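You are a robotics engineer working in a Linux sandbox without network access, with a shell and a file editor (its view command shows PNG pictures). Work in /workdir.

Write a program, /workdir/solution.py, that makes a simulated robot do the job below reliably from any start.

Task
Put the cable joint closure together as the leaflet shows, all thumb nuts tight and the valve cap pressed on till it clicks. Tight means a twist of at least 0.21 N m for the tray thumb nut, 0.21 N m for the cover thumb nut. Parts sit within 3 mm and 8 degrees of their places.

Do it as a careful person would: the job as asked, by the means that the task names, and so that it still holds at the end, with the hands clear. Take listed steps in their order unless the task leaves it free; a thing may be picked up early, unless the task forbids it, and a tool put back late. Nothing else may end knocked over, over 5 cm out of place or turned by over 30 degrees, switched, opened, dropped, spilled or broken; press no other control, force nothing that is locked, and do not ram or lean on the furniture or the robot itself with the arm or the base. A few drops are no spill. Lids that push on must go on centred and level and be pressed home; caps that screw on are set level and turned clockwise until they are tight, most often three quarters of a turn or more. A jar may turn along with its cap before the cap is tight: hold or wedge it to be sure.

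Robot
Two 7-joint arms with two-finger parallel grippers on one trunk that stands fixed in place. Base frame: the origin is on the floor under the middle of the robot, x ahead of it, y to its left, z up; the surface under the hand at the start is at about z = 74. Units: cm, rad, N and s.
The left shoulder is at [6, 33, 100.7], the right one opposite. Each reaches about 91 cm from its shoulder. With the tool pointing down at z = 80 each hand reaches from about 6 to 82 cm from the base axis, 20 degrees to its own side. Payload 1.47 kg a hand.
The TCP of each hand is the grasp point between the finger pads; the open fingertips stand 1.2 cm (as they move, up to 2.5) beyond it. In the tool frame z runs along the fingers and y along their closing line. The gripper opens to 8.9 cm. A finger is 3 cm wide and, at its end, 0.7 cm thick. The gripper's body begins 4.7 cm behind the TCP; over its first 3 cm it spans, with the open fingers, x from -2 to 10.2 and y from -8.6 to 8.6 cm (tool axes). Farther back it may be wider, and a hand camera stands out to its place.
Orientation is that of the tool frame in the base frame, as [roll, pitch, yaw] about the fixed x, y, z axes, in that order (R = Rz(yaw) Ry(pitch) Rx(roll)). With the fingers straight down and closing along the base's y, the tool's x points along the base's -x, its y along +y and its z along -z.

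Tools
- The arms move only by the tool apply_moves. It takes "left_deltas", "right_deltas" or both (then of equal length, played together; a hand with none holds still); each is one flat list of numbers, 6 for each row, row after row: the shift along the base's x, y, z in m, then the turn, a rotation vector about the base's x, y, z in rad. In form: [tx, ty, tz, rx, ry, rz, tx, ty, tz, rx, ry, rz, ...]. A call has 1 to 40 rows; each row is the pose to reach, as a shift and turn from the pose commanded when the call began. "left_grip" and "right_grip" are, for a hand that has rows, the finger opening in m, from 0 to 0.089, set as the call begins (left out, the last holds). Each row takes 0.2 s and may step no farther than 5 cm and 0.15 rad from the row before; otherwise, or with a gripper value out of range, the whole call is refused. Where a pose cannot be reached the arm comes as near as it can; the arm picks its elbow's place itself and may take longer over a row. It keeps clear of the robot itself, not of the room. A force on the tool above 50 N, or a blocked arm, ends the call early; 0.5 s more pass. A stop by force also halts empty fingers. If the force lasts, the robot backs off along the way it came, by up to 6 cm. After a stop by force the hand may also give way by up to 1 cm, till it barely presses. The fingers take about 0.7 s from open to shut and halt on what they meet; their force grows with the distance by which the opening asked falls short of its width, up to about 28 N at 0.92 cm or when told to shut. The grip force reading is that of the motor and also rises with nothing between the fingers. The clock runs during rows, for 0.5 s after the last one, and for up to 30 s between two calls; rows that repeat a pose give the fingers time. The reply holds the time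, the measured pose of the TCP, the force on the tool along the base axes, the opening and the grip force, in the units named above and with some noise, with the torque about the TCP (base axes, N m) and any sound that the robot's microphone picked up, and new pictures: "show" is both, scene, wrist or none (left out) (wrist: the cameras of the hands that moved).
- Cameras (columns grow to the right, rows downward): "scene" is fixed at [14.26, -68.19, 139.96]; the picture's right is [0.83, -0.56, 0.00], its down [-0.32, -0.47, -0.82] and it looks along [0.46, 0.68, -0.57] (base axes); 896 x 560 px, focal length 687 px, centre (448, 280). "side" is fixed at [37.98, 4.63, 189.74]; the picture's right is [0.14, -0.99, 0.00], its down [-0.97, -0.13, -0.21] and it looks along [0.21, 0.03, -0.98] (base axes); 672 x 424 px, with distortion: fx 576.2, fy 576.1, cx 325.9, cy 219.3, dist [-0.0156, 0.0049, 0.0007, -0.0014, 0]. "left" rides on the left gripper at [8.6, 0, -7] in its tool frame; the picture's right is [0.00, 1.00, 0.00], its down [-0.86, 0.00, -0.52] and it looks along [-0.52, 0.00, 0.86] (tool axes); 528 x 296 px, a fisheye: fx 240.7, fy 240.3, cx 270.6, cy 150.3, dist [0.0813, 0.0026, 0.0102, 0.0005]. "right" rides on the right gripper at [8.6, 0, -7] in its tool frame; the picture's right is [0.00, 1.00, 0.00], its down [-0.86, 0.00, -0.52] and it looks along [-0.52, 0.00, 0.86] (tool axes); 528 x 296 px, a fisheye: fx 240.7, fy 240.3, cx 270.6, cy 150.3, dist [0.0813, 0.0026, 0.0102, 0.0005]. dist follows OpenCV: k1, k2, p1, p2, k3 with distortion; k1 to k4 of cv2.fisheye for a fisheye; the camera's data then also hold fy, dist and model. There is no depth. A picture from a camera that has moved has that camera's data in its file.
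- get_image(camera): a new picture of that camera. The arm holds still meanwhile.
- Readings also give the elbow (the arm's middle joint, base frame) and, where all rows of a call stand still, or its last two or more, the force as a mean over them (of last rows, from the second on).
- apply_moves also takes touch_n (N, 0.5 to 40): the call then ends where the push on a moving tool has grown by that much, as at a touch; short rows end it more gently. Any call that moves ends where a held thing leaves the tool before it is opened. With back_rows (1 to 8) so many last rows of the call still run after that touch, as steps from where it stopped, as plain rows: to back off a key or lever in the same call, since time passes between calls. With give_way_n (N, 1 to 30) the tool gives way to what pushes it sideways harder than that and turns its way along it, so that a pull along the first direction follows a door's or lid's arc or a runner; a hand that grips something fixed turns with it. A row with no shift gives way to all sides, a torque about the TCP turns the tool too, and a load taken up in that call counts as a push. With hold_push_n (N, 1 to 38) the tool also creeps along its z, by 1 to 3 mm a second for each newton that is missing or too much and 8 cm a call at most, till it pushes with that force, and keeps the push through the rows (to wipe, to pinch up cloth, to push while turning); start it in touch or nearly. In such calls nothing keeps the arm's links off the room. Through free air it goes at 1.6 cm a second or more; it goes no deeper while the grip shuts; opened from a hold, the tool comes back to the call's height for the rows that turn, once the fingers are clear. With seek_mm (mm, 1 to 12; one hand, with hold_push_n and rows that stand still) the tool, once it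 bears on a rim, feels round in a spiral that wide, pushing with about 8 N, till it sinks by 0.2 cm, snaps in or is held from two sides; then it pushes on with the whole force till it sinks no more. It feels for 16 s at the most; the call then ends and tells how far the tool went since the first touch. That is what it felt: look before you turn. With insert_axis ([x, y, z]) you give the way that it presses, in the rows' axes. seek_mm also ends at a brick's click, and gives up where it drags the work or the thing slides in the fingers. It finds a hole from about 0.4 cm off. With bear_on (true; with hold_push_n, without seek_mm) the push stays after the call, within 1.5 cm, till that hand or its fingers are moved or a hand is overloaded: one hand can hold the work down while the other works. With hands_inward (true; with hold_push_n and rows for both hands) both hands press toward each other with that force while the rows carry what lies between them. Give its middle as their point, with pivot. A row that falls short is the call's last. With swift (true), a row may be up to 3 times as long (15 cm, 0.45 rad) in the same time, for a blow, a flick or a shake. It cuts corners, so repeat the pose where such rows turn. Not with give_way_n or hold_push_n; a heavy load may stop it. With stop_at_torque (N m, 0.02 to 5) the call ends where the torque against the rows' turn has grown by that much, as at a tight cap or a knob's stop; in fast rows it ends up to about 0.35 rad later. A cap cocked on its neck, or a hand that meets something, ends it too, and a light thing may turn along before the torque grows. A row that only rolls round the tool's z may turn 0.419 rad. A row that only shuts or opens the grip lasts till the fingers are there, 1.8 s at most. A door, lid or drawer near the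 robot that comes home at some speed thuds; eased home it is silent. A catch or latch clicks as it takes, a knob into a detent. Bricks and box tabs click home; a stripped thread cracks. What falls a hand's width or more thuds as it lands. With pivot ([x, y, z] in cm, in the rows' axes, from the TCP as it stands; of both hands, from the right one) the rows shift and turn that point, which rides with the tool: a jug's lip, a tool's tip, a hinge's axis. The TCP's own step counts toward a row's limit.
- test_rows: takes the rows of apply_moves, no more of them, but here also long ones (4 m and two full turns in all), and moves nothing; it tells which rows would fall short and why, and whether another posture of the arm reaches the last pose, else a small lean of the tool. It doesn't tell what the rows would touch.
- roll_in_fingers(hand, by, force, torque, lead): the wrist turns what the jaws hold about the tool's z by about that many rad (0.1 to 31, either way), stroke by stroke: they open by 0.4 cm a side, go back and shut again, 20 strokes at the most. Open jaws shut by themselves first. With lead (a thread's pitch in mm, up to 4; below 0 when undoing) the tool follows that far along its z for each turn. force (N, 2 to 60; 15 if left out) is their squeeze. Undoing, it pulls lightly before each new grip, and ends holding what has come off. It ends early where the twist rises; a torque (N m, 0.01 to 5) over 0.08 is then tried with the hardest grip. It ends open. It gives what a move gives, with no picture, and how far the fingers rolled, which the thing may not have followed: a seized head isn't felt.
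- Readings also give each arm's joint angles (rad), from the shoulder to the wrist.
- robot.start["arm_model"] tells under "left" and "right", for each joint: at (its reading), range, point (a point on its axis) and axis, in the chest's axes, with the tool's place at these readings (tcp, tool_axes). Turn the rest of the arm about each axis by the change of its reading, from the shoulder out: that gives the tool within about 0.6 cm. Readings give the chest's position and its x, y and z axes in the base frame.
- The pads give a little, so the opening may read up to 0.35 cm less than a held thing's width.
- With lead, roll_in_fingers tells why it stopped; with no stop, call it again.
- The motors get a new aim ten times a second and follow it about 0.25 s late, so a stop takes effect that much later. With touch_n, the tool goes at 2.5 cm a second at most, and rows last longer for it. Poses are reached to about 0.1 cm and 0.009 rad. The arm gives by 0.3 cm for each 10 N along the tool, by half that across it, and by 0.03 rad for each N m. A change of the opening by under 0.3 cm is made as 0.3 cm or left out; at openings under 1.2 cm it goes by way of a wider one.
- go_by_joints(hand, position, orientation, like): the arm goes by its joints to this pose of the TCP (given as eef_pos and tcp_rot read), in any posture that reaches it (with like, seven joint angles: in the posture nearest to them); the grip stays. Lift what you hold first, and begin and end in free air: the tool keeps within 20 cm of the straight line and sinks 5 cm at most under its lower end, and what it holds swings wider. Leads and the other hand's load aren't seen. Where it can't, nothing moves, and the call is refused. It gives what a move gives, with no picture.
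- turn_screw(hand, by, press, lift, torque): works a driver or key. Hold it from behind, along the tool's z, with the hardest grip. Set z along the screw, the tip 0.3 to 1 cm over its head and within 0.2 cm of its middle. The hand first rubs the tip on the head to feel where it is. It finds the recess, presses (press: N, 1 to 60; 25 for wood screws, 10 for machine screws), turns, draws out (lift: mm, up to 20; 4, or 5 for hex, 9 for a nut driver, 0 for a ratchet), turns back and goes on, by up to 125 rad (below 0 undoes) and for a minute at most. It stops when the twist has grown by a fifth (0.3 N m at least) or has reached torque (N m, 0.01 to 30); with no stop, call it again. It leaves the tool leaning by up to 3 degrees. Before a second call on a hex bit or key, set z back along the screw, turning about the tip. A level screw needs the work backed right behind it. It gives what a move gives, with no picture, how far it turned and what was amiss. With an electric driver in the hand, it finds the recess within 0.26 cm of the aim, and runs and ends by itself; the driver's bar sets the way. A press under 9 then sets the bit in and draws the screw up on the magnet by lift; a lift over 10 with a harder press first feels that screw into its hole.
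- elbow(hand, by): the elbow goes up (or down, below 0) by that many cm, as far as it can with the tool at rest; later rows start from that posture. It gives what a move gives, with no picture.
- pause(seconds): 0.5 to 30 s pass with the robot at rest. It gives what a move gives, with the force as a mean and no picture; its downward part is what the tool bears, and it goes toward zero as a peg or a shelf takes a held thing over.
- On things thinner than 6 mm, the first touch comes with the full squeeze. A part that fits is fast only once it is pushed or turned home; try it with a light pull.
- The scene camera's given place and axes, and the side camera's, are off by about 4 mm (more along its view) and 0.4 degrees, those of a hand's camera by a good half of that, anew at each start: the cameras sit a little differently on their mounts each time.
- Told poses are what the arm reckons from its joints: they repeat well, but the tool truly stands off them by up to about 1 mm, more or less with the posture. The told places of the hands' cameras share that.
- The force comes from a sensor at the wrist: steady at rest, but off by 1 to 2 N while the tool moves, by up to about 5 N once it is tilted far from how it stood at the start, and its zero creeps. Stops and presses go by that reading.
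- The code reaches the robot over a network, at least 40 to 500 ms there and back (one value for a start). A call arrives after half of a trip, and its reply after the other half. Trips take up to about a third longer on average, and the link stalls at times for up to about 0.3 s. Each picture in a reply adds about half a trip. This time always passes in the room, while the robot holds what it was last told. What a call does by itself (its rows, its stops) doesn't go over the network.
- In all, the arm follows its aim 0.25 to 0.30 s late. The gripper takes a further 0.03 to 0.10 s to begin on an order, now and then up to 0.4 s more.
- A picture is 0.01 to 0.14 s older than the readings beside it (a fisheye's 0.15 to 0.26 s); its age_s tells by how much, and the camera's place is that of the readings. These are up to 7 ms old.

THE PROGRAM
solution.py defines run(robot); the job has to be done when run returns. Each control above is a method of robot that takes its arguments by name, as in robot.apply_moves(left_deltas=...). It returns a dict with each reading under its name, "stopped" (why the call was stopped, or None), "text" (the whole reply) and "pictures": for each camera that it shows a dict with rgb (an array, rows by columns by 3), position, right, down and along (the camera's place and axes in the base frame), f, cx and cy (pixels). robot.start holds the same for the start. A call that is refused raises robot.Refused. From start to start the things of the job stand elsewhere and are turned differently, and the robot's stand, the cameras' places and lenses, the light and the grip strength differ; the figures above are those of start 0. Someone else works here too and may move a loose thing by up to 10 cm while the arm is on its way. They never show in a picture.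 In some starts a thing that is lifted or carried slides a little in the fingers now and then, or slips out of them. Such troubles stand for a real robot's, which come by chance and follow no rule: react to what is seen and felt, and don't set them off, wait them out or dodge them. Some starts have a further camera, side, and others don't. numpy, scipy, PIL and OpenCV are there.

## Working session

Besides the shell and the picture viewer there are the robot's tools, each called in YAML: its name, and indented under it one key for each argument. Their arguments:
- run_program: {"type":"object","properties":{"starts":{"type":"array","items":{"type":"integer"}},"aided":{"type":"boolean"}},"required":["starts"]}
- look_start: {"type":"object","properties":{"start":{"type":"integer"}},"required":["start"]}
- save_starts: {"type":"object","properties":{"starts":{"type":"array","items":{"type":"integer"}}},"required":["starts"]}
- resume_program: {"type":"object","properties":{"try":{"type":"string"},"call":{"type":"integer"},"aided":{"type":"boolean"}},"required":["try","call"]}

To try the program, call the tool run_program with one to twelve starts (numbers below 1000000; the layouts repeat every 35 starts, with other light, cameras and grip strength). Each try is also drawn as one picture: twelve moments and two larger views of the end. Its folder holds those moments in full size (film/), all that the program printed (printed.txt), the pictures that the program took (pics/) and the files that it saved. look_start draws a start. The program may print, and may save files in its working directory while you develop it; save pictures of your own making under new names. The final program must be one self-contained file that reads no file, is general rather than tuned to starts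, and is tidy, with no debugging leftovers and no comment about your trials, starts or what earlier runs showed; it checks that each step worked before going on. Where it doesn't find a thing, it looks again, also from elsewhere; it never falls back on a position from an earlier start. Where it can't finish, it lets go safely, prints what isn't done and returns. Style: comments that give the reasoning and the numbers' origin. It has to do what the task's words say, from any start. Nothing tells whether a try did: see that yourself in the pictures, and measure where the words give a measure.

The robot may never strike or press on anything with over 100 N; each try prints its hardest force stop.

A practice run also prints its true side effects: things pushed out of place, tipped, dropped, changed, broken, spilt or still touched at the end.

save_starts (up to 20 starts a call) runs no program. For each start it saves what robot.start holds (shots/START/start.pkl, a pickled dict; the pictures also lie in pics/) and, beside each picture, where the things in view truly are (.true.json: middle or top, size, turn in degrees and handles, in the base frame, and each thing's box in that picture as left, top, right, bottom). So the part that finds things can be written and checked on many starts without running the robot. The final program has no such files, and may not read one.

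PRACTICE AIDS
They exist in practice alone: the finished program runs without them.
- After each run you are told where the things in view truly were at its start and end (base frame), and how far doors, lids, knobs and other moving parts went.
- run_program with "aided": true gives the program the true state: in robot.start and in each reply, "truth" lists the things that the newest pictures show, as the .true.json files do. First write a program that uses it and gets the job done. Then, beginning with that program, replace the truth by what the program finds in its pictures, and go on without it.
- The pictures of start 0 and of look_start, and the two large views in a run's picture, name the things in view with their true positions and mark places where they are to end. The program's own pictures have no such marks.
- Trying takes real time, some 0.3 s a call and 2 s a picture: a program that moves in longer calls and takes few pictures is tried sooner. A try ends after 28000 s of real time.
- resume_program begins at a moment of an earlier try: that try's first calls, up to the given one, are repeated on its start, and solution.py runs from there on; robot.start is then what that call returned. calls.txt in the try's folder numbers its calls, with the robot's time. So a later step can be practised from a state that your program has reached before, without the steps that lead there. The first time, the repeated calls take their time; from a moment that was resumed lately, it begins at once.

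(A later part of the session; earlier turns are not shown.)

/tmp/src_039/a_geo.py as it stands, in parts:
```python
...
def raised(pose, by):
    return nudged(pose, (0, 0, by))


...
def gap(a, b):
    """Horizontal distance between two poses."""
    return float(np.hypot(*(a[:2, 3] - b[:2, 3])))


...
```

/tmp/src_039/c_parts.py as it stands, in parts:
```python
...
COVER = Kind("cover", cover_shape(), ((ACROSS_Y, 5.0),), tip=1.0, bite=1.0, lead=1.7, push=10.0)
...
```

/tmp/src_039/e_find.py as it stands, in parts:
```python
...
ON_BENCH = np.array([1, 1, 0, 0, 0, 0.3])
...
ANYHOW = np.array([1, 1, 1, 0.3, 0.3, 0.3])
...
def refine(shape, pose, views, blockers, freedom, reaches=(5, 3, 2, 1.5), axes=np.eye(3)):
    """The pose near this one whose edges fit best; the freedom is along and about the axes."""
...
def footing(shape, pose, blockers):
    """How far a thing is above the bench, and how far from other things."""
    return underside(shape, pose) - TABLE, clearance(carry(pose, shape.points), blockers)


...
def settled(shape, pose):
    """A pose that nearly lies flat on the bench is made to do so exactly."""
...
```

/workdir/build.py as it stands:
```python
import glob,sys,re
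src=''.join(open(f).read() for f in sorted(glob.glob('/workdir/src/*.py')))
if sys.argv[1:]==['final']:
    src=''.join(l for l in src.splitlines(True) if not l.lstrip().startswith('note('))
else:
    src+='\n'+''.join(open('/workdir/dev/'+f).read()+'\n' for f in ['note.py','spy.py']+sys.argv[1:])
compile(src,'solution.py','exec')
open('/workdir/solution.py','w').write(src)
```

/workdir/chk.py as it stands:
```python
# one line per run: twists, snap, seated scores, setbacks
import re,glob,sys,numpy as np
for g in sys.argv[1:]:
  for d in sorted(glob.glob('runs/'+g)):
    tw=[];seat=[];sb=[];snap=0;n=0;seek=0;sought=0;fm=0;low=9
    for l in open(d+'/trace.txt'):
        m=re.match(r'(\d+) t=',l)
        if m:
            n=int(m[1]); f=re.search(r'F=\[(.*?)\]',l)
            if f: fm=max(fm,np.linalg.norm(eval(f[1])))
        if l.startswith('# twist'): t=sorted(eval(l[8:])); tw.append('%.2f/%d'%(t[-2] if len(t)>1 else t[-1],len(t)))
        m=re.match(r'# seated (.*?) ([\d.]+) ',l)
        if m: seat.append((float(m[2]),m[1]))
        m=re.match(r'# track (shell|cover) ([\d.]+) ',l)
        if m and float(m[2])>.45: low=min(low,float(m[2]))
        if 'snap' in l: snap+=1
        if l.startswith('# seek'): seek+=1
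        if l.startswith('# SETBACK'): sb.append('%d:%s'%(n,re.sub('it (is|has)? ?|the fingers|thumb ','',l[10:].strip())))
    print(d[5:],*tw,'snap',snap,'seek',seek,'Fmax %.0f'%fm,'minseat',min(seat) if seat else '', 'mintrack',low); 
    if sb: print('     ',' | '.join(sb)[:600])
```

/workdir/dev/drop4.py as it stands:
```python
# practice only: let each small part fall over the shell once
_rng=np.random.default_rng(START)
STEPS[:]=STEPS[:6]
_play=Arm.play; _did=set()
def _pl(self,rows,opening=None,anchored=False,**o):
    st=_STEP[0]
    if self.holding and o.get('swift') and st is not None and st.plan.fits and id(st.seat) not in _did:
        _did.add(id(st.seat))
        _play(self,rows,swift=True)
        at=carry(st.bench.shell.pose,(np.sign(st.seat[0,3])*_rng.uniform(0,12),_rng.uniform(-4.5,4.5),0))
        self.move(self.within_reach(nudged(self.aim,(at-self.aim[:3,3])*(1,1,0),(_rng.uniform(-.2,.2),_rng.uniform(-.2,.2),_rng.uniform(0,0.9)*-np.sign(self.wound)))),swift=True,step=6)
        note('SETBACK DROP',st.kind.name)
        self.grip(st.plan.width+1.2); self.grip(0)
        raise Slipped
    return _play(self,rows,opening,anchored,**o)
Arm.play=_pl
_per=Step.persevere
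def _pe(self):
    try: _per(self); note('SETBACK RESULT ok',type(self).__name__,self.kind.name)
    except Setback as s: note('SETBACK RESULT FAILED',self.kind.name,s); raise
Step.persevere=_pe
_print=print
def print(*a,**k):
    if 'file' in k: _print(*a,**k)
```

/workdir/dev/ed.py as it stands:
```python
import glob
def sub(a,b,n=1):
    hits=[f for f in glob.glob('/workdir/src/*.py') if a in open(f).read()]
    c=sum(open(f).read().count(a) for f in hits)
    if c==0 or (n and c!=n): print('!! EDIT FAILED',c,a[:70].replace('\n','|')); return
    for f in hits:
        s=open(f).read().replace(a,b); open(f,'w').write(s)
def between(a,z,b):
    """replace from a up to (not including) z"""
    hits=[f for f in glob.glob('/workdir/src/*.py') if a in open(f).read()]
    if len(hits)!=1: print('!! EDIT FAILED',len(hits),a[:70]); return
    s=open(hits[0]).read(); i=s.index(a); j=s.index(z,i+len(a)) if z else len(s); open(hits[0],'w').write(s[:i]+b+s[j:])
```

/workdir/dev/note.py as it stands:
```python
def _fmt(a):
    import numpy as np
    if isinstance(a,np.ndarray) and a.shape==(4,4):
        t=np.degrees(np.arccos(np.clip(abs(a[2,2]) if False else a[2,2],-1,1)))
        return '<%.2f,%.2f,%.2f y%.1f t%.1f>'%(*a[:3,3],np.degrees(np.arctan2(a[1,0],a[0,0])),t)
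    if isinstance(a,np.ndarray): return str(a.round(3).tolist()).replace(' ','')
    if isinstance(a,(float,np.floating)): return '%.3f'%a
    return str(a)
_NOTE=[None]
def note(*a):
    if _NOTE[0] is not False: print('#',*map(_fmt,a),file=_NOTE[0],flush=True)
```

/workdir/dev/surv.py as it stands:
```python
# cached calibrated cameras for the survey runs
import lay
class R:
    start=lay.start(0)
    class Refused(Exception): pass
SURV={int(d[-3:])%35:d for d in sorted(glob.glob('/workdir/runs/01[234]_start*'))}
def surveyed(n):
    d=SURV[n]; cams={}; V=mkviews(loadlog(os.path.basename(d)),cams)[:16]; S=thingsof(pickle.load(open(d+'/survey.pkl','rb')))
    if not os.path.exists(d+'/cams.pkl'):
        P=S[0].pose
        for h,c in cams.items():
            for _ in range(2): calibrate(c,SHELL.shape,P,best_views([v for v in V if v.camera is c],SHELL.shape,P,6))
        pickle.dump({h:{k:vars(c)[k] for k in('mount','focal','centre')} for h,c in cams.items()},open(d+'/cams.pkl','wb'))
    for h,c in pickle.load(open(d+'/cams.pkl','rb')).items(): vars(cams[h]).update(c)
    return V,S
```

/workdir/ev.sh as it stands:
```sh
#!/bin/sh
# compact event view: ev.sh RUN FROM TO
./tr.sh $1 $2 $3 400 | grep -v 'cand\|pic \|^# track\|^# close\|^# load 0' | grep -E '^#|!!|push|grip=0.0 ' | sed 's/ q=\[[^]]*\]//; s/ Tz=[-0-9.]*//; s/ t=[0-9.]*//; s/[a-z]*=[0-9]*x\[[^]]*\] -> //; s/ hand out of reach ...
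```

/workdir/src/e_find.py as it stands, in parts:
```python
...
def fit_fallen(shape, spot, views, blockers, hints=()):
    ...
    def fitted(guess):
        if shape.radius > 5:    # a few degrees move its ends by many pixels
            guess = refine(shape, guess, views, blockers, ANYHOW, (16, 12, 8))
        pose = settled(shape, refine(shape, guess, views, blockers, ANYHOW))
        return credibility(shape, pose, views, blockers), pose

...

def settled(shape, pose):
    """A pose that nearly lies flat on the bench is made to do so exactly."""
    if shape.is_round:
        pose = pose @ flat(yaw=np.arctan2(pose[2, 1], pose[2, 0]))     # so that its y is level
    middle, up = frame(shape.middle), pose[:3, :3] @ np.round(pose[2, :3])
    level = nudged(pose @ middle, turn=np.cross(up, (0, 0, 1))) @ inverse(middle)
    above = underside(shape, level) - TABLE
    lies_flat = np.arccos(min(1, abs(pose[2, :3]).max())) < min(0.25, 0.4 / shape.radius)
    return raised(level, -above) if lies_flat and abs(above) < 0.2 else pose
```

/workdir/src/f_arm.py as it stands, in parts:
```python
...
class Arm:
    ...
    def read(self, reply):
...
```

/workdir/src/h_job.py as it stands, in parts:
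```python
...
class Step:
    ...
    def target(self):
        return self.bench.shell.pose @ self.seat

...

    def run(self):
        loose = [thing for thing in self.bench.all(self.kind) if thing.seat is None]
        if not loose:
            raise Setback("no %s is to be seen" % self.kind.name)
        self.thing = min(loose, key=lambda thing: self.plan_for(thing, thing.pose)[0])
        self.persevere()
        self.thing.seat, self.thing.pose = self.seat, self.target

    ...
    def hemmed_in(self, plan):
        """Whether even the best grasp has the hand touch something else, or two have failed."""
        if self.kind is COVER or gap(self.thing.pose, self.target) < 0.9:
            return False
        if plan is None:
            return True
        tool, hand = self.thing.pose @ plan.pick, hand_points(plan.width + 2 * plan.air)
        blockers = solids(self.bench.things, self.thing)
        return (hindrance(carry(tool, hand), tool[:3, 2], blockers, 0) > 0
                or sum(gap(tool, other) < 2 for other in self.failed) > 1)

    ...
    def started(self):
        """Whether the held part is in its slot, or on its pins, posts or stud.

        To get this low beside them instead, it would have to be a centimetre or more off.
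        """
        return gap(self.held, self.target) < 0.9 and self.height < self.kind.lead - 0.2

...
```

View /tmp/o.png

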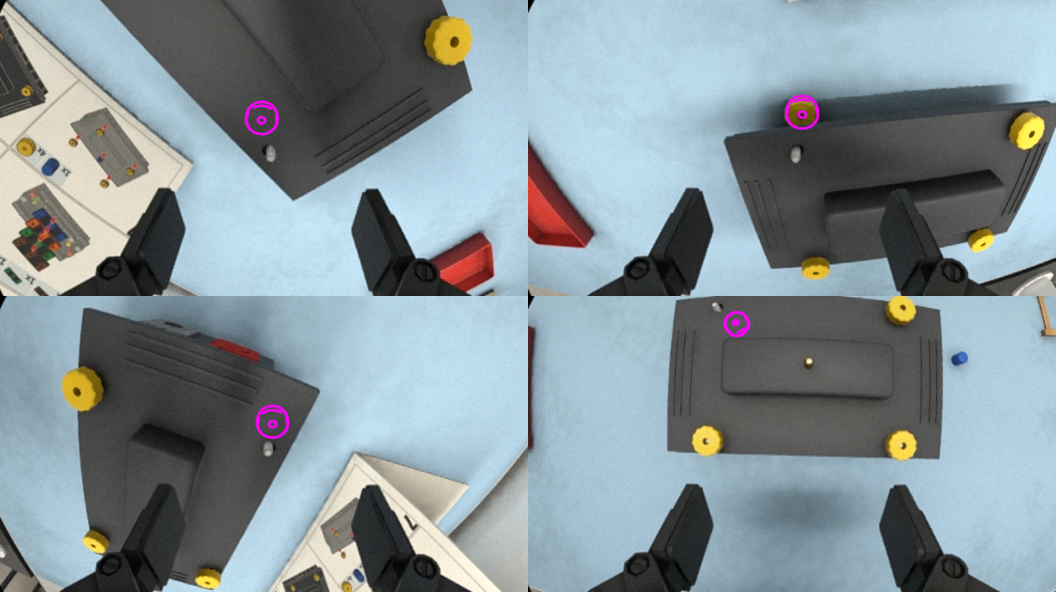

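```bash
cd /workdir && python3 - <<'EOF'
exec(open('/workdir/dev/ed.py').read())
sub("if self.kind is COVER or gap(self.thing.pose, self.target) < 0.9:","if self.kind is COVER or self.over_seat(self.thing.pose):")
sub("return gap(self.held, self.target) < 0.9 and self.height < self.kind.lead - 0.2","return self.over_seat(self.held) and self.height < self.kind.lead - 0.2")
sub('''    def run(self):
        loose = [thing''','''    def over_seat(self, pose):
        """Whether a pose is in or right above the seat; a nut may also lie right below its own."""
        return gap(pose, self.target) < 0.9 and pose[2, 3] > self.target[2, 3] - 2

    def run(self):
        loose = [thing''')
sub('''        pose = settled(shape, refine(shape, guess, views, blockers, ANYHOW))
''','''        pose = settled(shape, refine(shape, guess, views, blockers, ANYHOW), blockers)
        pose = refine(shape, pose, views, blockers, ON_BENCH, (5, 3, 1.5))
''')
sub("def settled(shape, pose):","def settled(shape, pose, blockers):")
sub('''    return raised(level, -above) if lies_flat and abs(above) < 0.2 else pose
''','''    # With nothing else near to bear it, even 7 mm of air under it are an error in depth.
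    error = 0.2 if footing(shape, pose, blockers)[1] < 0.3 else 0.7
    return raised(level, -above) if lies_flat and abs(above) < error else pose
''')
EOF
grep -n "settled(" src/*.py dev/*.py; python3 build.py resume.py
```

```text
src/e_find.py:294:        pose = settled(shape, refine(shape, guess, views, blockers, ANYHOW), blockers)
src/e_find.py:335:def settled(shape, pose, blockers):
dev/inshell.py:16:        P=settled(sh,raised(P,74.85-underside(sh,P)))
```

resume_program:
  try: "039_start600"
  call: 349

```text
start 600: the program ran to its end; ended at 1162 s after 75 calls; force stops 0; side effects: none; picture: runs/042_start600/film.png
truly, at the start (base frame, cm): closure shell middle [56.8, 14.2, 77.7], turned -91.0 degrees; cable seal middle [67.7, 41.0, 75.7], turned -142.0 degrees; blanking seal middle [38.8, 16.0, 75.7], turned 157.0 degrees; blanking seal middle [69.1, 15.2, 75.7], turned 46.0 degrees; cable seal middle [77.8, 28.4, 75.7], turned -170.0 degrees; desiccant cartridge middle [86.7, -33.5, 76.3], turned 108.0 degrees; earth link middle [67.9, -13.2, 76.0], turned -56.0 degrees; splice tray middle [39.0, 4.5, 74.5], turned -74.0 degrees; splice tray middle [59.5, -38.1, 74.5], turned -165.0 degrees; splice tray middle [54.6, -28.2, 74.5], turned -6.0 degrees; splice tray middle [31.5, -16.4, 74.5], turned -7.0 degrees; tray lid middle [71.8, -26.0, 75.2], turned 10.0 degrees; closure cover middle [42.6, 44.6, 76.1], turned -167.0 degrees; tray thumb nut middle [85.0, 38.5, 74.8], turned 64.0 degrees; cover thumb nut middle [41.7, 22.1, 74.8], turned -114.0 degrees; cover thumb nut middle [31.6, 22.7, 74.8], turned -47.0 degrees
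truly, at the end (base frame, cm): closure shell middle [53.8, 14.3, 77.7], turned -91.0 degrees; cable seal middle [51.6, 27.4, 78.1], turned -91.0 degrees; blanking seal middle [56.2, 27.3, 78.1], turned -91.0 degrees; blanking seal middle [51.4, 1.3, 78.1], turned 89.0 degrees; closure cover middle [53.8, 14.2, 81.9], turned 89.0 degrees; cover thumb nut middle [47.1, 5.4, 81.3], turned -87.0 degrees; cover thumb nut middle [60.4, 23.3, 81.3], turned -138.0 degrees; cover thumb nut middle [60.3, 5.3, 81.3], turned -176.0 degrees; cover thumb nut middle [47.2, 23.4, 81.3], turned 53.0 degrees; valve cap middle [53.8, 14.2, 83.8], turned -126.0 degrees; wire spool middle [49.5, -49.0, 74.8], turned -80.0 degrees; brown mailer left inner wall middle [34.4, -54.5, 74.1], turned to -0.0 degrees (shut 90.0, open 0.0); brown mailer left wall top middle [34.4, -58.1, 74.1], turned to -0.0 degrees (shut 90.0, open 0.0); brown mailer left back ear middle [42.8, -63.2, 74.1], turned to 0.0 degrees (shut 90.0, open 0.0); brown mailer left outer wall middle [34.4, -61.8, 74.1], turned to -0.0 degrees (shut 90.0, open 0.0); brown mailer left lid wing middle [51.2, -63.8, 74.1], turned to 0.0 degrees (shut 90.0, open 0.0)
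truly, parts that move: brown mailer left inner wall turns from 90 (shut) to 0 (open) degrees: -0 at the start, -0 to -0 on the way, -0 at the end; brown mailer left wall top turns from 90 (shut) to 0 (open) degrees: -0 at the start, -0 to -0 on the way, -0 at the end; brown mailer left back ear turns from 90 (shut) to 0 (open) degrees: 0 at the start, 0 to 0 on the way, 0 at the end; brown mailer left outer wall turns from 90 (shut) to 0 (open) degrees: -0 at the start, -0 to -0 on the way, -0 at the end; brown mailer left lid wing turns from 90 (shut) to 0 (open) degrees: 0 at the start, 0 to 0 on the way, 0 at the end; brown mailer left front ear turns from 90 (shut) to 0 (open) degrees: -0 at the start, -0 to -0 on the way, -0 at the end; brown mailer back wall turns from 90 (shut) to 0 (open) degrees: -0 at the start, -0 to -0 on the way, -0 at the end
```

```bash
cd /workdir; ./ev.sh '042*600' 1 32 150 | head -24; python3 chk.py '042*' | head -2; sed -i 's/P=settled(sh,raised(P,74.85-underside(sh,P)))/P=settled(sh,raised(P,74.85-underside(sh,P)),[])/' dev/inshell.py; python3 build.py drop4.py; rm -rf /tmp/src_043; cp -r src /tmp/src_043; df -h /workdir | tail -1
```

```text
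# found again nut <63.90,22.77,74.00 y-14.1 t0.0>
# UNCOVER left <66.86,13.91,81.24 y-2.0 t0.1> [-3.851,0.132,0.007]
11 elbow hand=left by=30 -> p=[63.9,22.83,86.22] F=[0.8,0.6,0.7] w=8.88 g=0.1 !! left: row 1
12 left_grip=0.0 p=[66.87,13.91,89.15] F=[1.0,0.5,0.4] w=0.0 g=19.1 P10
# found again nut <64.03,22.78,74.00 y94.5 t0.0>
# PLAN nut left True 0.700 <64.03,22.78,74.00 y94.5 t0.0> <64.03,22.78,76.93 y4.5 t180.0> <60.54,23.27,83.39 y59.0 t180.0> 2.700 <60.54,23.27,80.46 y1
24 elbow hand=left by=30 -> p=[63.92,22.77,84.13] F=[1.4,0.2,0.6] w=8.88 g=0.2 !! left: row 1
28 left_grip=0.0 p=[63.96,22.75,76.95] F=[1.2,0.4,0.8] w=2.73 g=25.1
# gripped 0.030 [0.009,-0.01,-0.003]
# inhand nut -0.052 [0.033,-0.013,-0.048] 0.058 0.509 0.578 0.635
# stud [-0.107,0.086,0.0] 0.602
32 touch_n=4.0 p=[60.48,23.3,84.43] F=[1.0,1.0,0.7] w=2.73 g=24.6 !! row 4 : touch
# touch nut [0.033,-0.019,1.037]
042_start600 0.31/12 snap 1 seek 0 Fmax 27 minseat (0.739, 'valve cap') mintrack 0.704
/dev/vda        252G   18G   64G  23% /
```

run_program:
  starts: [420,421,422,423,424,425,426,427,428,430,431,432]
  aided: true

```text
start 420: the program ran to its end; ended at 251 s after 49 calls; force stops 0; side effects: none; picture: runs/043_start420/film.png
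truly, at the start (base frame, cm): closure shell middle [58.8, 13.0, 77.7], turned -89.0 degrees; cable seal middle [39.9, 24.2, 75.7], turned 11.0 degrees; blanking seal middle [73.6, -10.0, 75.7], turned 50.0 degrees; blanking seal middle [72.3, 18.6, 75.7], turned 164.0 degrees; cable seal middle [70.8, 9.1, 75.7], turned -159.0 degrees; desiccant cartridge middle [39.1, 1.0, 76.3], turned -39.0 degrees; earth link middle [75.1, -40.1, 76.0], turned -135.0 degrees; splice tray middle [56.0, -19.4, 74.5], turned -7.0 degrees; splice tray middle [72.6, -18.8, 74.5], turned -4.0 degrees; splice tray middle [62.3, -35.9, 74.5], turned -178.0 degrees; splice tray middle [58.5, -10.5, 74.5], turned 1.0 degrees; tray lid middle [83.2, -27.8, 75.2], turned 6.0 degrees; closure cover middle [56.2, 45.1, 76.1], turned -6.0 degrees; tray thumb nut middle [84.2, 36.2, 74.8], turned 105.0 degrees; cover thumb nut middle [46.6, 12.6, 74.8], turned -43.0 degrees; cover thumb nut middle [79.6, 42.0, 74.8], turned -49.0 degrees
truly, at the end (base frame, cm): closure shell middle [58.8, 13.0, 77.7], turned -89.0 degrees; cable seal middle [39.9, 24.2, 75.7], turned 11.0 degrees; blanking seal middle [73.6, -10.0, 75.7], turned 50.0 degrees; blanking seal middle [61.4, 24.0, 77.3], turned 92.0 degrees; cable seal middle [70.8, 9.1, 75.7], turned -159.0 degrees; desiccant cartridge middle [39.1, 1.0, 76.3], turned -39.0 degrees; earth link middle [75.1, -40.1, 76.0], turned -135.0 degrees; splice tray middle [56.0, -19.4, 74.5], turned -7.0 degrees; splice tray middle [72.6, -18.8, 74.5], turned -4.0 degrees; splice tray middle [62.3, -35.9, 74.5], turned -178.0 degrees; splice tray middle [58.5, -10.5, 74.5], turned 1.0 degrees; tray lid middle [83.2, -27.8, 75.2], turned 6.0 degrees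; closure cover middle [56.2, 45.1, 76.1], turned -6.0 degrees; tray thumb nut middle [84.2, 36.2, 74.8], turned 105.0 degrees; cover thumb nut middle [46.6, 12.6, 74.8], turned -43.0 degrees; cover thumb nut middle [79.6, 42.0, 74.8], turned -49.0 degrees

start 421: the program ran to its end; ended at 2287 s after 472 calls; force stops 0; side effects: none; picture: runs/043_start421/film.png
truly, at the start (base frame, cm): closure shell middle [56.0, -4.0, 77.7], turned -90.0 degrees; cable seal middle [70.5, -15.1, 75.7], turned -48.0 degrees; blanking seal middle [72.1, 0.0, 75.7], turned -81.0 degrees; blanking seal middle [66.1, -24.2, 75.7], turned 46.0 degrees; cable seal middle [44.5, 4.0, 75.7], turned -171.0 degrees; desiccant cartridge middle [49.5, -49.2, 76.3], turned -20.0 degrees; earth link middle [67.2, -1.4, 76.0], turned -162.0 degrees; splice tray middle [37.7, -37.2, 74.5], turned 4.0 degrees; splice tray middle [67.0, -32.2, 74.5], turned 8.0 degrees; splice tray middle [69.9, -52.3, 74.5], turned 172.0 degrees; splice tray middle [39.2, -17.9, 74.5], turned 171.0 degrees; tray lid middle [74.5, -41.6, 75.2], turned -2.0 degrees; closure cover middle [58.6, 33.7, 76.1], turned 11.0 degrees; tray thumb nut middle [69.8, 13.9, 74.8], turned -11.0 degrees; cover thumb nut middle [44.3, 12.7, 74.8], turned 141.0 degrees; cover thumb nut middle [35.5, 7.4, 74.8], turned -21.0 degrees
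truly, at the end (base frame, cm): closure shell middle [55.9, -3.9, 77.7], turned -90.0 degrees; cable seal middle [53.6, 9.0, 78.1], turned -90.0 degrees; blanking seal middle [72.1, 0.0, 75.7], turned -81.0 degrees; blanking seal middle [58.2, 9.1, 78.1], turned -90.0 degrees; cable seal middle [56.2, -13.0, 76.4], turned -165.0 degrees; desiccant cartridge middle [49.5, -49.2, 76.3], turned -20.0 degrees; earth link middle [67.2, -1.4, 76.0], turned -162.0 degrees; splice tray middle [37.7, -37.2, 74.5], turned 4.0 degrees; splice tray middle [67.0, -32.2, 74.5], turned 8.0 degrees; splice tray middle [69.9, -52.3, 74.5], turned 172.0 degrees; splice tray middle [39.2, -17.9, 74.5], turned 171.0 degrees; tray lid middle [74.5, -41.6, 75.2], turned -2.0 degrees; closure cover middle [58.6, 33.7, 76.1], turned 11.0 degrees; tray thumb nut middle [69.8, 13.9, 74.8], turned -11.0 degrees; cover thumb nut middle [44.3, 12.7, 74.8], turned 141.0 degrees; cover thumb nut middle [35.5, 7.4, 74.8], turned -21.0 degrees

start 422: the program ran to its end; ended at 639 s after 136 calls; force stops 0; side effects: none; picture: runs/043_start422/film.png
truly, at the start (base frame, cm): closure shell middle [55.9, -4.4, 77.7], turned -90.0 degrees; cable seal middle [57.8, 18.3, 75.7], turned -178.0 degrees; blanking seal middle [70.0, 9.0, 75.7], turned 157.0 degrees; blanking seal middle [64.9, 13.0, 75.7], turned -105.0 degrees; cable seal middle [33.3, 5.3, 75.7], turned 145.0 degrees; desiccant cartridge middle [62.4, -27.4, 76.3], turned -69.0 degrees; earth link middle [68.4, -18.6, 76.0], turned 153.0 degrees; splice tray middle [53.5, -37.7, 74.5], turned 25.0 degrees; splice tray middle [70.5, -34.0, 74.5], turned -2.0 degrees; splice tray middle [39.3, -48.1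, 74.5], turned -109.0 degrees; splice tray middle [49.4, -25.6, 74.5], turned 13.0 degrees; tray lid middle [79.5, -43.1, 75.2], turned -8.0 degrees; closure cover middle [64.0, 30.8, 76.1], turned -6.0 degrees; tray thumb nut middle [72.5, -9.0, 74.8], turned -163.0 degrees; cover thumb nut middle [40.1, -5.9, 74.8], turned 162.0 degrees; cover thumb nut middle [67.9, 2.4, 74.8], turned 78.0 degrees
truly, at the end (base frame, cm): closure shell middle [55.9, -4.4, 77.7], turned -90.0 degrees; cable seal middle [54.9, 3.3, 77.2], turned 106.0 degrees; blanking seal middle [58.2, 8.6, 78.1], turned 90.0 degrees; blanking seal middle [64.9, 13.0, 75.7], turned -105.0 degrees; cable seal middle [33.3, 5.3, 75.7], turned 145.0 degrees; desiccant cartridge middle [62.4, -27.4, 76.3], turned -69.0 degrees; earth link middle [68.4, -18.6, 76.0], turned 153.0 degrees; splice tray middle [53.5, -37.7, 74.5], turned 25.0 degrees; splice tray middle [70.5, -34.0, 74.5], turned -2.0 degrees; splice tray middle [39.3, -48.1, 74.5], turned -109.0 degrees; splice tray middle [49.4, -25.6, 74.5], turned 13.0 degrees; tray lid middle [79.5, -43.1, 75.2], turned -8.0 degrees; closure cover middle [64.0, 30.8, 76.1], turned -6.0 degrees; tray thumb nut middle [72.5, -9.0, 74.8], turned -163.0 degrees; cover thumb nut middle [40.1, -5.9, 74.8], turned 162.0 degrees; cover thumb nut middle [67.9, 2.4, 74.8], turned 78.0 degrees

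start 423: the program ran to its end; ended at 2673 s after 665 calls; force stops 0; side effects: none; picture: runs/043_start423/film.png
truly, at the start (base frame, cm): closure shell middle [56.0, 6.0, 77.7], turned -90.0 degrees; cable seal middle [35.4, 23.6, 75.7], turned 54.0 degrees; blanking seal middle [86.3, -19.8, 75.7], turned -15.0 degrees; blanking seal middle [43.2, 2.1, 75.7], turned -86.0 degrees; cable seal middle [40.7, 17.7, 75.7], turned 126.0 degrees; desiccant cartridge middle [49.9, -11.5, 76.3], turned 123.0 degrees; earth link middle [55.4, -16.8, 76.0], turned 10.0 degrees; splice tray middle [42.9, -23.8, 74.5], turned -5.0 degrees; splice tray middle [71.2, -23.9, 74.5], turned -6.0 degrees; splice tray middle [45.2, -38.3, 74.5], turned 21.0 degrees; splice tray middle [38.5, -8.3, 74.5], turned 122.0 degrees; tray lid middle [70.4, -37.6, 75.2], turned 21.0 degrees; closure cover middle [61.5, 39.5, 76.1], turned 0.0 degrees; tray thumb nut middle [71.5, 20.6, 74.8], turned -136.0 degrees; cover thumb nut middle [39.0, 31.0, 74.8], turned -22.0 degrees; cover thumb nut middle [68.6, 11.5, 74.8], turned 40.0 degrees
truly, at the end (base frame, cm): closure shell middle [55.8, 6.2, 77.7], turned -91.0 degrees; cable seal middle [57.9, -6.8, 78.1], turned 89.0 degrees; blanking seal middle [53.3, -6.8, 78.1], turned 89.0 degrees; blanking seal middle [58.3, 19.1, 78.1], turned 89.0 degrees; cable seal middle [53.7, 19.2, 78.1], turned 89.0 degrees; desiccant cartridge middle [56.0, 16.0, 77.1], turned 109.0 degrees; earth link middle [55.1, -2.4, 75.5], turned -77.0 degrees; splice tray middle [42.9, -23.8, 74.5], turned -5.0 degrees; splice tray middle [71.2, -23.9, 74.5], turned -6.0 degrees; splice tray middle [45.2, -38.3, 74.5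], turned 21.0 degrees; splice tray middle [38.5, -8.3, 74.5], turned 122.0 degrees; tray lid middle [70.4, -37.6, 75.2], turned 21.0 degrees; closure cover middle [61.5, 39.5, 76.1], turned 0.0 degrees; tray thumb nut middle [71.5, 20.6, 74.8], turned -136.0 degrees; cover thumb nut middle [39.0, 31.0, 74.8], turned -22.0 degrees; cover thumb nut middle [68.6, 11.5, 74.8], turned 40.0 degrees

start 424: the program ran to its end; ended at 2230 s after 603 calls; force stops 0; side effects: none; picture: runs/043_start424/film.png
truly, at the start (base frame, cm): closure shell middle [56.0, 6.0, 77.7], turned -90.0 degrees; cable seal middle [71.9, 12.2, 75.7], turned 153.0 degrees; blanking seal middle [68.3, 5.1, 75.7], turned -11.0 degrees; blanking seal middle [31.7, -2.1, 75.7], turned 156.0 degrees; cable seal middle [42.2, 14.1, 75.7], turned -23.0 degrees; desiccant cartridge middle [63.9, -24.0, 76.3], turned 36.0 degrees; earth link middle [68.1, -12.6, 76.0], turned -35.0 degrees; splice tray middle [53.5, -24.0, 74.5], turned 2.0 degrees; splice tray middle [75.3, -23.6, 74.5], turned 172.0 degrees; splice tray middle [44.7, -36.0, 74.5], turned -116.0 degrees; splice tray middle [56.7, -13.7, 74.5], turned -1.0 degrees; tray lid middle [63.2, -36.9, 75.2], turned 4.0 degrees; closure cover middle [61.4, 35.2, 76.1], turned 5.0 degrees; tray thumb nut middle [83.7, 33.3, 74.8], turned -178.0 degrees; cover thumb nut middle [41.5, 0.7, 74.8], turned 141.0 degrees; cover thumb nut middle [73.3, -1.5, 74.8], turned -58.0 degrees
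truly, at the end (base frame, cm): closure shell middle [55.9, 6.0, 77.7], turned -90.0 degrees; cable seal middle [58.3, -7.0, 78.1], turned 90.0 degrees; blanking seal middle [53.7, -7.1, 78.1], turned 90.0 degrees; blanking seal middle [58.2, 19.0, 78.1], turned -90.0 degrees; cable seal middle [53.6, 19.0, 78.1], turned 90.0 degrees; desiccant cartridge middle [56.0, 15.8, 77.1], turned -42.0 degrees; earth link middle [37.4, 12.4, 76.0], turned -30.0 degrees; splice tray middle [53.5, -24.0, 74.5], turned 2.0 degrees; splice tray middle [75.3, -23.6, 74.5], turned 172.0 degrees; splice tray middle [44.7, -36.0, 74.5], turned -116.0 degrees; splice tray middle [56.7, -13.7, 74.5], turned -1.0 degrees; tray lid middle [63.2, -36.9, 75.2], turned 4.0 degrees; closure cover middle [61.4, 35.2, 76.1], turned 5.0 degrees; tray thumb nut middle [83.7, 33.3, 74.8], turned -178.0 degrees; cover thumb nut middle [41.5, 0.7, 74.8], turned 141.0 degrees; cover thumb nut middle [73.3, -1.5, 74.8], turned -58.0 degrees

start 425: the program ran to its end; ended at 1184 s after 309 calls; force stops 0; side effects: none; picture: runs/043_start425/film.png
truly, at the start (base frame, cm): closure shell middle [56.8, 14.3, 77.7], turned -91.0 degrees; cable seal middle [67.6, 41.0, 75.7], turned -142.0 degrees; blanking seal middle [38.8, 16.0, 75.7], turned 157.0 degrees; blanking seal middle [69.1, 15.2, 75.7], turned 46.0 degrees; cable seal middle [77.8, 28.5, 75.7], turned -170.0 degrees; desiccant cartridge middle [86.7, -33.5, 76.3], turned 108.0 degrees; earth link middle [67.9, -13.2, 76.0], turned -56.0 degrees; splice tray middle [39.0, 4.5, 74.5], turned -74.0 degrees; splice tray middle [59.5, -38.1, 74.5], turned -165.0 degrees; splice tray middle [54.6, -28.1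, 74.5], turned -6.0 degrees; splice tray middle [31.5, -16.4, 74.5], turned -7.0 degrees; tray lid middle [71.8, -26.0, 75.2], turned 10.0 degrees; closure cover middle [42.6, 44.6, 76.1], turned -167.0 degrees; tray thumb nut middle [85.0, 38.5, 74.8], turned 64.0 degrees; cover thumb nut middle [41.7, 22.2, 74.8], turned -114.0 degrees; cover thumb nut middle [31.6, 22.7, 74.8], turned -47.0 degrees
truly, at the end (base frame, cm): closure shell middle [56.7, 14.3, 77.7], turned -91.0 degrees; cable seal middle [54.7, 27.3, 78.1], turned -92.0 degrees; blanking seal middle [59.4, 27.2, 78.1], turned -92.0 degrees; blanking seal middle [54.2, 1.4, 78.1], turned 87.0 degrees; cable seal middle [58.7, 1.2, 78.1], turned 91.0 degrees; desiccant cartridge middle [57.1, 24.1, 77.1], turned 118.0 degrees; earth link middle [56.6, 4.5, 76.8], turned -92.0 degrees; splice tray middle [39.0, 4.5, 74.5], turned -74.0 degrees; splice tray middle [59.5, -38.1, 74.5], turned -165.0 degrees; splice tray middle [54.6, -28.1, 74.5], turned -6.0 degrees; splice tray middle [31.5, -16.4, 74.5], turned -7.0 degrees; tray lid middle [71.8, -26.0, 75.2], turned 10.0 degrees; closure cover middle [42.6, 44.6, 76.1], turned -167.0 degrees; tray thumb nut middle [85.0, 38.5, 74.8], turned 64.0 degrees; cover thumb nut middle [41.7, 22.2, 74.8], turned -114.0 degrees; cover thumb nut middle [31.6, 22.7, 74.8], turned -47.0 degrees

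start 426: the program ran to its end; ended at 2509 s after 388 calls; force stops 0; side effects: none; picture: runs/043_start426/film.png
truly, at the start (base frame, cm): closure shell middle [56.0, 6.0, 77.7], turned -90.0 degrees; cable seal middle [68.0, 15.4, 75.7], turned -28.0 degrees; blanking seal middle [68.0, 9.5, 75.7], turned 177.0 degrees; blanking seal middle [57.1, 25.1, 75.7], turned 56.0 degrees; cable seal middle [52.3, 30.2, 75.7], turned -171.0 degrees; desiccant cartridge middle [76.4, -30.7, 76.3], turned -80.0 degrees; earth link middle [69.6, -11.1, 76.0], turned -147.0 degrees; splice tray middle [42.4, -20.8, 74.5], turned 1.0 degrees; splice tray middle [63.3, -22.3, 74.5], turned -17.0 degrees; splice tray middle [44.8, -40.2, 74.5], turned 5.0 degrees; splice tray middle [38.5, -7.3, 74.5], turned -68.0 degrees; tray lid middle [62.6, -34.8, 75.2], turned -7.0 degrees; closure cover middle [70.7, 41.7, 76.1], turned 4.0 degrees; tray thumb nut middle [68.7, 23.4, 74.8], turned -139.0 degrees; cover thumb nut middle [42.4, 8.1, 74.8], turned 84.0 degrees; cover thumb nut middle [33.9, 6.8, 74.8], turned 167.0 degrees
truly, at the end (base frame, cm): closure shell middle [56.0, 6.0, 77.7], turned -90.0 degrees; cable seal middle [68.0, 15.4, 75.7], turned -28.0 degrees; blanking seal middle [68.0, 9.5, 75.7], turned 177.0 degrees; blanking seal middle [53.0, 10.1, 75.8], turned -87.0 degrees; cable seal middle [52.3, 30.2, 75.7], turned -171.0 degrees; desiccant cartridge middle [76.4, -30.7, 76.3], turned -80.0 degrees; earth link middle [69.6, -11.1, 76.0], turned -147.0 degrees; splice tray middle [42.4, -20.8, 74.5], turned 1.0 degrees; splice tray middle [63.3, -22.3, 74.5], turned -17.0 degrees; splice tray middle [44.8, -40.2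, 74.5], turned 5.0 degrees; splice tray middle [38.5, -7.3, 74.5], turned -68.0 degrees; tray lid middle [62.6, -34.8, 75.2], turned -7.0 degrees; closure cover middle [70.7, 41.7, 76.1], turned 4.0 degrees; tray thumb nut middle [68.7, 23.4, 74.8], turned -139.0 degrees; cover thumb nut middle [42.4, 8.1, 74.8], turned 84.0 degrees; cover thumb nut middle [33.9, 6.8, 74.8], turned 167.0 degrees

start 427: the program ran to its end; ended at 2281 s after 545 calls; force stops 0; side effects: none; picture: runs/043_start427/film.png
truly, at the start (base frame, cm): closure shell middle [54.7, -11.8, 77.7], turned -85.0 degrees; cable seal middle [36.3, 1.7, 75.7], turned -56.0 degrees; blanking seal middle [74.3, -16.3, 75.7], turned -108.0 degrees; blanking seal middle [67.3, 0.2, 75.7], turned 166.0 degrees; cable seal middle [68.3, -13.6, 75.7], turned 114.0 degrees; desiccant cartridge middle [32.4, -15.8, 76.3], turned -5.0 degrees; earth link middle [69.9, -26.4, 76.0], turned -52.0 degrees; splice tray middle [43.7, -41.7, 74.5], turned -14.0 degrees; splice tray middle [76.7, -36.9, 74.5], turned -3.0 degrees; splice tray middle [52.2, -52.4, 74.5], turned 8.0 degrees; splice tray middle [56.3, -32.0, 74.5], turned -3.0 degrees; tray lid middle [74.0, -49.5, 75.2], turned -11.0 degrees; closure cover middle [54.5, 26.6, 76.1], turned -21.0 degrees; tray thumb nut middle [74.1, 13.8, 74.8], turned 85.0 degrees; cover thumb nut middle [66.4, 10.8, 74.8], turned 5.0 degrees; cover thumb nut middle [48.2, 10.0, 74.8], turned -24.0 degrees
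truly, at the end (base frame, cm): closure shell middle [56.7, -11.9, 77.7], turned -90.0 degrees; cable seal middle [59.1, -24.8, 78.1], turned 90.0 degrees; blanking seal middle [54.5, -24.9, 78.1], turned 90.0 degrees; blanking seal middle [58.9, 1.2, 78.1], turned 90.0 degrees; cable seal middle [54.3, 1.2, 78.1], turned -90.0 degrees; desiccant cartridge middle [56.7, -2.0, 77.1], turned 79.0 degrees; earth link middle [56.9, -21.6, 76.8], turned -90.0 degrees; splice tray middle [43.7, -41.7, 74.5], turned -14.0 degrees; splice tray middle [76.7, -36.9, 74.5], turned -3.0 degrees; splice tray middle [52.2, -52.4, 74.5], turned 8.0 degrees; splice tray middle [56.3, -32.0, 74.5], turned -3.0 degrees; tray lid middle [74.0, -49.5, 75.2], turned -11.0 degrees; closure cover middle [54.5, 26.6, 76.1], turned -21.0 degrees; tray thumb nut middle [74.1, 13.8, 74.8], turned 85.0 degrees; cover thumb nut middle [66.4, 10.8, 74.8], turned 5.0 degrees; cover thumb nut middle [48.2, 10.0, 74.8], turned -24.0 degrees

start 428: the program ran to its end; ended at 1430 s after 325 calls; force stops 0; side effects: none; picture: runs/043_start428/film.png
truly, at the start (base frame, cm): closure shell middle [57.1, 11.9, 77.7], turned -90.0 degrees; cable seal middle [43.1, 16.3, 75.7], turned 72.0 degrees; blanking seal middle [66.1, -8.6, 75.7], turned 153.0 degrees; blanking seal middle [38.3, -6.2, 75.7], turned -88.0 degrees; cable seal middle [65.7, 46.3, 75.7], turned 104.0 degrees; desiccant cartridge middle [72.7, 7.1, 76.3], turned 13.0 degrees; earth link middle [54.8, -38.7, 76.0], turned -19.0 degrees; splice tray middle [55.6, -19.3, 74.5], turned -9.0 degrees; splice tray middle [82.4, -18.1, 74.5], turned 17.0 degrees; splice tray middle [50.9, -30.2,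 74.5], turned -11.0 degrees; splice tray middle [54.1, -8.2, 74.5], turned -7.0 degrees; tray lid middle [73.3, -31.3, 75.2], turned 0.0 degrees; closure cover middle [45.1, 45.2, 76.1], turned -6.0 degrees; tray thumb nut middle [61.2, 32.3, 74.8], turned 98.0 degrees; cover thumb nut middle [86.4, 40.3, 74.8], turned 135.0 degrees; cover thumb nut middle [42.9, 22.1, 74.8], turned 75.0 degrees
truly, at the end (base frame, cm): closure shell middle [57.1, 11.9, 77.7], turned -90.0 degrees; cable seal middle [54.8, 24.8, 78.1], turned 90.0 degrees; blanking seal middle [54.9, -1.2, 78.1], turned 89.0 degrees; blanking seal middle [59.4, 24.8, 78.1], turned 90.0 degrees; cable seal middle [59.5, -1.1, 78.1], turned 90.0 degrees; desiccant cartridge middle [57.2, 21.7, 77.1], turned -6.0 degrees; earth link middle [57.2, 2.1, 76.8], turned 90.0 degrees; splice tray middle [55.6, -19.3, 74.5], turned -9.0 degrees; splice tray middle [82.4, -18.1, 74.5], turned 17.0 degrees; splice tray middle [50.9, -30.2, 74.5], turned -11.0 degrees; splice tray middle [54.1, -8.4, 74.5], turned -8.0 degrees; tray lid middle [73.3, -31.3, 75.2], turned 0.0 degrees; closure cover middle [45.1, 45.2, 76.1], turned -6.0 degrees; tray thumb nut middle [61.2, 32.3, 74.8], turned 98.0 degrees; cover thumb nut middle [86.4, 40.3, 74.8], turned 135.0 degrees; cover thumb nut middle [42.9, 22.1, 74.8], turned 75.0 degrees

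start 430: the program ran to its end; ended at 220 s after 44 calls; force stops 0; side effects: none; picture: runs/043_start430/film.png
truly, at the start (base frame, cm): closure shell middle [55.6, -9.1, 77.7], turned -91.0 degrees; cable seal middle [34.9, 8.3, 75.7], turned -119.0 degrees; blanking seal middle [70.5, -14.8, 75.7], turned 148.0 degrees; blanking seal middle [65.3, -26.7, 75.7], turned -115.0 degrees; cable seal middle [68.2, -3.8, 75.7], turned -171.0 degrees; desiccant cartridge middle [73.1, -54.4, 76.3], turned 12.0 degrees; earth link middle [40.3, -18.3, 76.0], turned 113.0 degrees; splice tray middle [53.8, -39.7, 74.5], turned -12.0 degrees; splice tray middle [71.5, -39.6, 74.5], turned -4.0 degrees; splice tray middle [50.1, -57.1, 74.5], turned -122.0 degrees; splice tray middle [54.3, -29.8, 74.5], turned 7.0 degrees; tray lid middle [71.7, -47.6, 75.2], turned 2.0 degrees; closure cover middle [69.7, 28.5, 76.1], turned 8.0 degrees; tray thumb nut middle [70.3, 9.1, 74.8], turned 121.0 degrees; cover thumb nut middle [41.5, -4.4, 74.8], turned -9.0 degrees; cover thumb nut middle [44.0, 18.6, 74.8], turned -122.0 degrees
truly, at the end (base frame, cm): closure shell middle [55.6, -9.1, 77.7], turned -91.0 degrees; cable seal middle [34.9, 8.3, 75.7], turned -119.0 degrees; blanking seal middle [70.5, -14.8, 75.7], turned 148.0 degrees; blanking seal middle [58.0, 1.9, 77.5], turned -119.0 degrees; cable seal middle [68.2, -3.8, 75.7], turned -171.0 degrees; desiccant cartridge middle [73.1, -54.4, 76.3], turned 12.0 degrees; earth link middle [40.3, -18.3, 76.0], turned 113.0 degrees; splice tray middle [53.8, -39.7, 74.5], turned -12.0 degrees; splice tray middle [71.5, -39.6, 74.5], turned -4.0 degrees; splice tray middle [50.1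, -57.1, 74.5], turned -122.0 degrees; splice tray middle [54.3, -29.8, 74.5], turned 7.0 degrees; tray lid middle [71.7, -47.6, 75.2], turned 2.0 degrees; closure cover middle [69.7, 28.5, 76.1], turned 8.0 degrees; tray thumb nut middle [70.3, 9.1, 74.8], turned 121.0 degrees; cover thumb nut middle [41.5, -4.4, 74.8], turned -9.0 degrees; cover thumb nut middle [44.0, 18.6, 74.8], turned -122.0 degrees

start 431: the program ran to its end; ended at 3292 s after 552 calls; force stops 0; side effects: none; picture: runs/043_start431/film.png
truly, at the start (base frame, cm): closure shell middle [61.0, -9.0, 77.7], turned -90.0 degrees; cable seal middle [69.6, 17.3, 75.7], turned -166.0 degrees; blanking seal middle [47.8, -23.5, 75.7], turned 57.0 degrees; blanking seal middle [74.5, -16.3, 75.7], turned 168.0 degrees; cable seal middle [64.5, 9.0, 75.7], turned 91.0 degrees; desiccant cartridge middle [75.3, -7.3, 76.3], turned -94.0 degrees; earth link middle [65.1, -59.9, 76.0], turned 125.0 degrees; splice tray middle [58.5, -39.0, 74.5], turned 2.0 degrees; splice tray middle [74.3, -39.3, 74.5], turned -3.0 degrees; splice tray middle [47.3, -53.5, 74.5], turned 65.0 degrees; splice tray middle [63.9, -29.2, 74.5], turned -160.0 degrees; tray lid middle [75.6, -48.0, 75.2], turned 1.0 degrees; closure cover middle [47.8, 24.4, 76.1], turned 161.0 degrees; tray thumb nut middle [70.9, 11.8, 74.8], turned -86.0 degrees; cover thumb nut middle [47.0, -0.9, 74.8], turned -108.0 degrees; cover thumb nut middle [84.5, 18.8, 74.8], turned 3.0 degrees
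truly, at the end (base frame, cm): closure shell middle [61.0, -9.0, 77.7], turned -90.0 degrees; cable seal middle [58.7, 4.1, 78.1], turned 90.0 degrees; blanking seal middle [63.3, 4.1, 78.1], turned 90.0 degrees; blanking seal middle [74.5, -16.3, 75.7], turned 168.0 degrees; cable seal middle [61.6, -19.8, 76.5], turned 60.0 degrees; desiccant cartridge middle [75.3, -7.3, 76.3], turned -94.0 degrees; earth link middle [65.1, -59.9, 76.0], turned 125.0 degrees; splice tray middle [58.5, -39.0, 74.5], turned 2.0 degrees; splice tray middle [74.3, -39.3, 74.5], turned -3.0 degrees; splice tray middle [47.3, -53.5, 74.5], turned 65.0 degrees; splice tray middle [63.9, -29.2, 74.5], turned -160.0 degrees; tray lid middle [75.6, -48.0, 75.2], turned 1.0 degrees; closure cover middle [47.8, 24.4, 76.1], turned 161.0 degrees; tray thumb nut middle [70.9, 11.8, 74.8], turned -86.0 degrees; cover thumb nut middle [47.0, -0.9, 74.8], turned -108.0 degrees; cover thumb nut middle [84.5, 18.8, 74.8], turned 3.0 degrees

start 432: the program ran to its end; ended at 2297 s after 501 calls; force stops 0; side effects: none; picture: runs/043_start432/film.png
truly, at the start (base frame, cm): closure shell middle [56.0, -4.0, 77.7], turned -90.0 degrees; cable seal middle [43.3, 20.8, 75.7], turned -168.0 degrees; blanking seal middle [34.2, -5.7, 75.7], turned 167.0 degrees; blanking seal middle [85.7, -32.9, 75.7], turned 159.0 degrees; cable seal middle [63.2, 21.4, 75.7], turned 95.0 degrees; desiccant cartridge middle [79.6, -50.5, 76.3], turned 81.0 degrees; earth link middle [69.5, 1.9, 76.0], turned -107.0 degrees; splice tray middle [54.3, -37.1, 74.5], turned -1.0 degrees; splice tray middle [72.7, -32.2, 74.5], turned -8.0 degrees; splice tray middle [56.0, -53.7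, 74.5], turned 9.0 degrees; splice tray middle [46.6, -26.8, 74.5], turned 18.0 degrees; tray lid middle [71.0, -42.0, 75.2], turned 9.0 degrees; closure cover middle [58.4, 35.4, 76.1], turned -3.0 degrees; tray thumb nut middle [70.6, -16.4, 74.8], turned -120.0 degrees; cover thumb nut middle [43.8, 1.2, 74.8], turned -86.0 degrees; cover thumb nut middle [70.4, 10.0, 74.8], turned 36.0 degrees
truly, at the end (base frame, cm): closure shell middle [56.0, -3.9, 77.7], turned -90.0 degrees; cable seal middle [58.3, -16.9, 78.1], turned -90.0 degrees; blanking seal middle [58.4, 9.2, 78.1], turned -90.0 degrees; blanking seal middle [53.6, -16.9, 78.1], turned 90.0 degrees; cable seal middle [53.7, 9.1, 78.1], turned 90.0 degrees; desiccant cartridge middle [63.0, 19.8, 75.0], turned 0.0 degrees; earth link middle [69.5, 1.9, 76.0], turned -107.0 degrees; splice tray middle [54.3, -37.1, 74.5], turned -1.0 degrees; splice tray middle [72.7, -32.2, 74.5], turned -8.0 degrees; splice tray middle [56.0, -53.7, 74.5], turned 9.0 degrees; splice tray middle [46.6, -26.8, 74.5], turned 18.0 degrees; tray lid middle [71.0, -42.0, 75.2], turned 9.0 degrees; closure cover middle [58.8, 34.2, 76.1], turned -3.0 degrees; tray thumb nut middle [70.6, -16.4, 74.8], turned -120.0 degrees; cover thumb nut middle [43.8, 1.2, 74.8], turned -86.0 degrees; cover thumb nut middle [70.4, 10.0, 74.8], turned 36.0 degrees
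```

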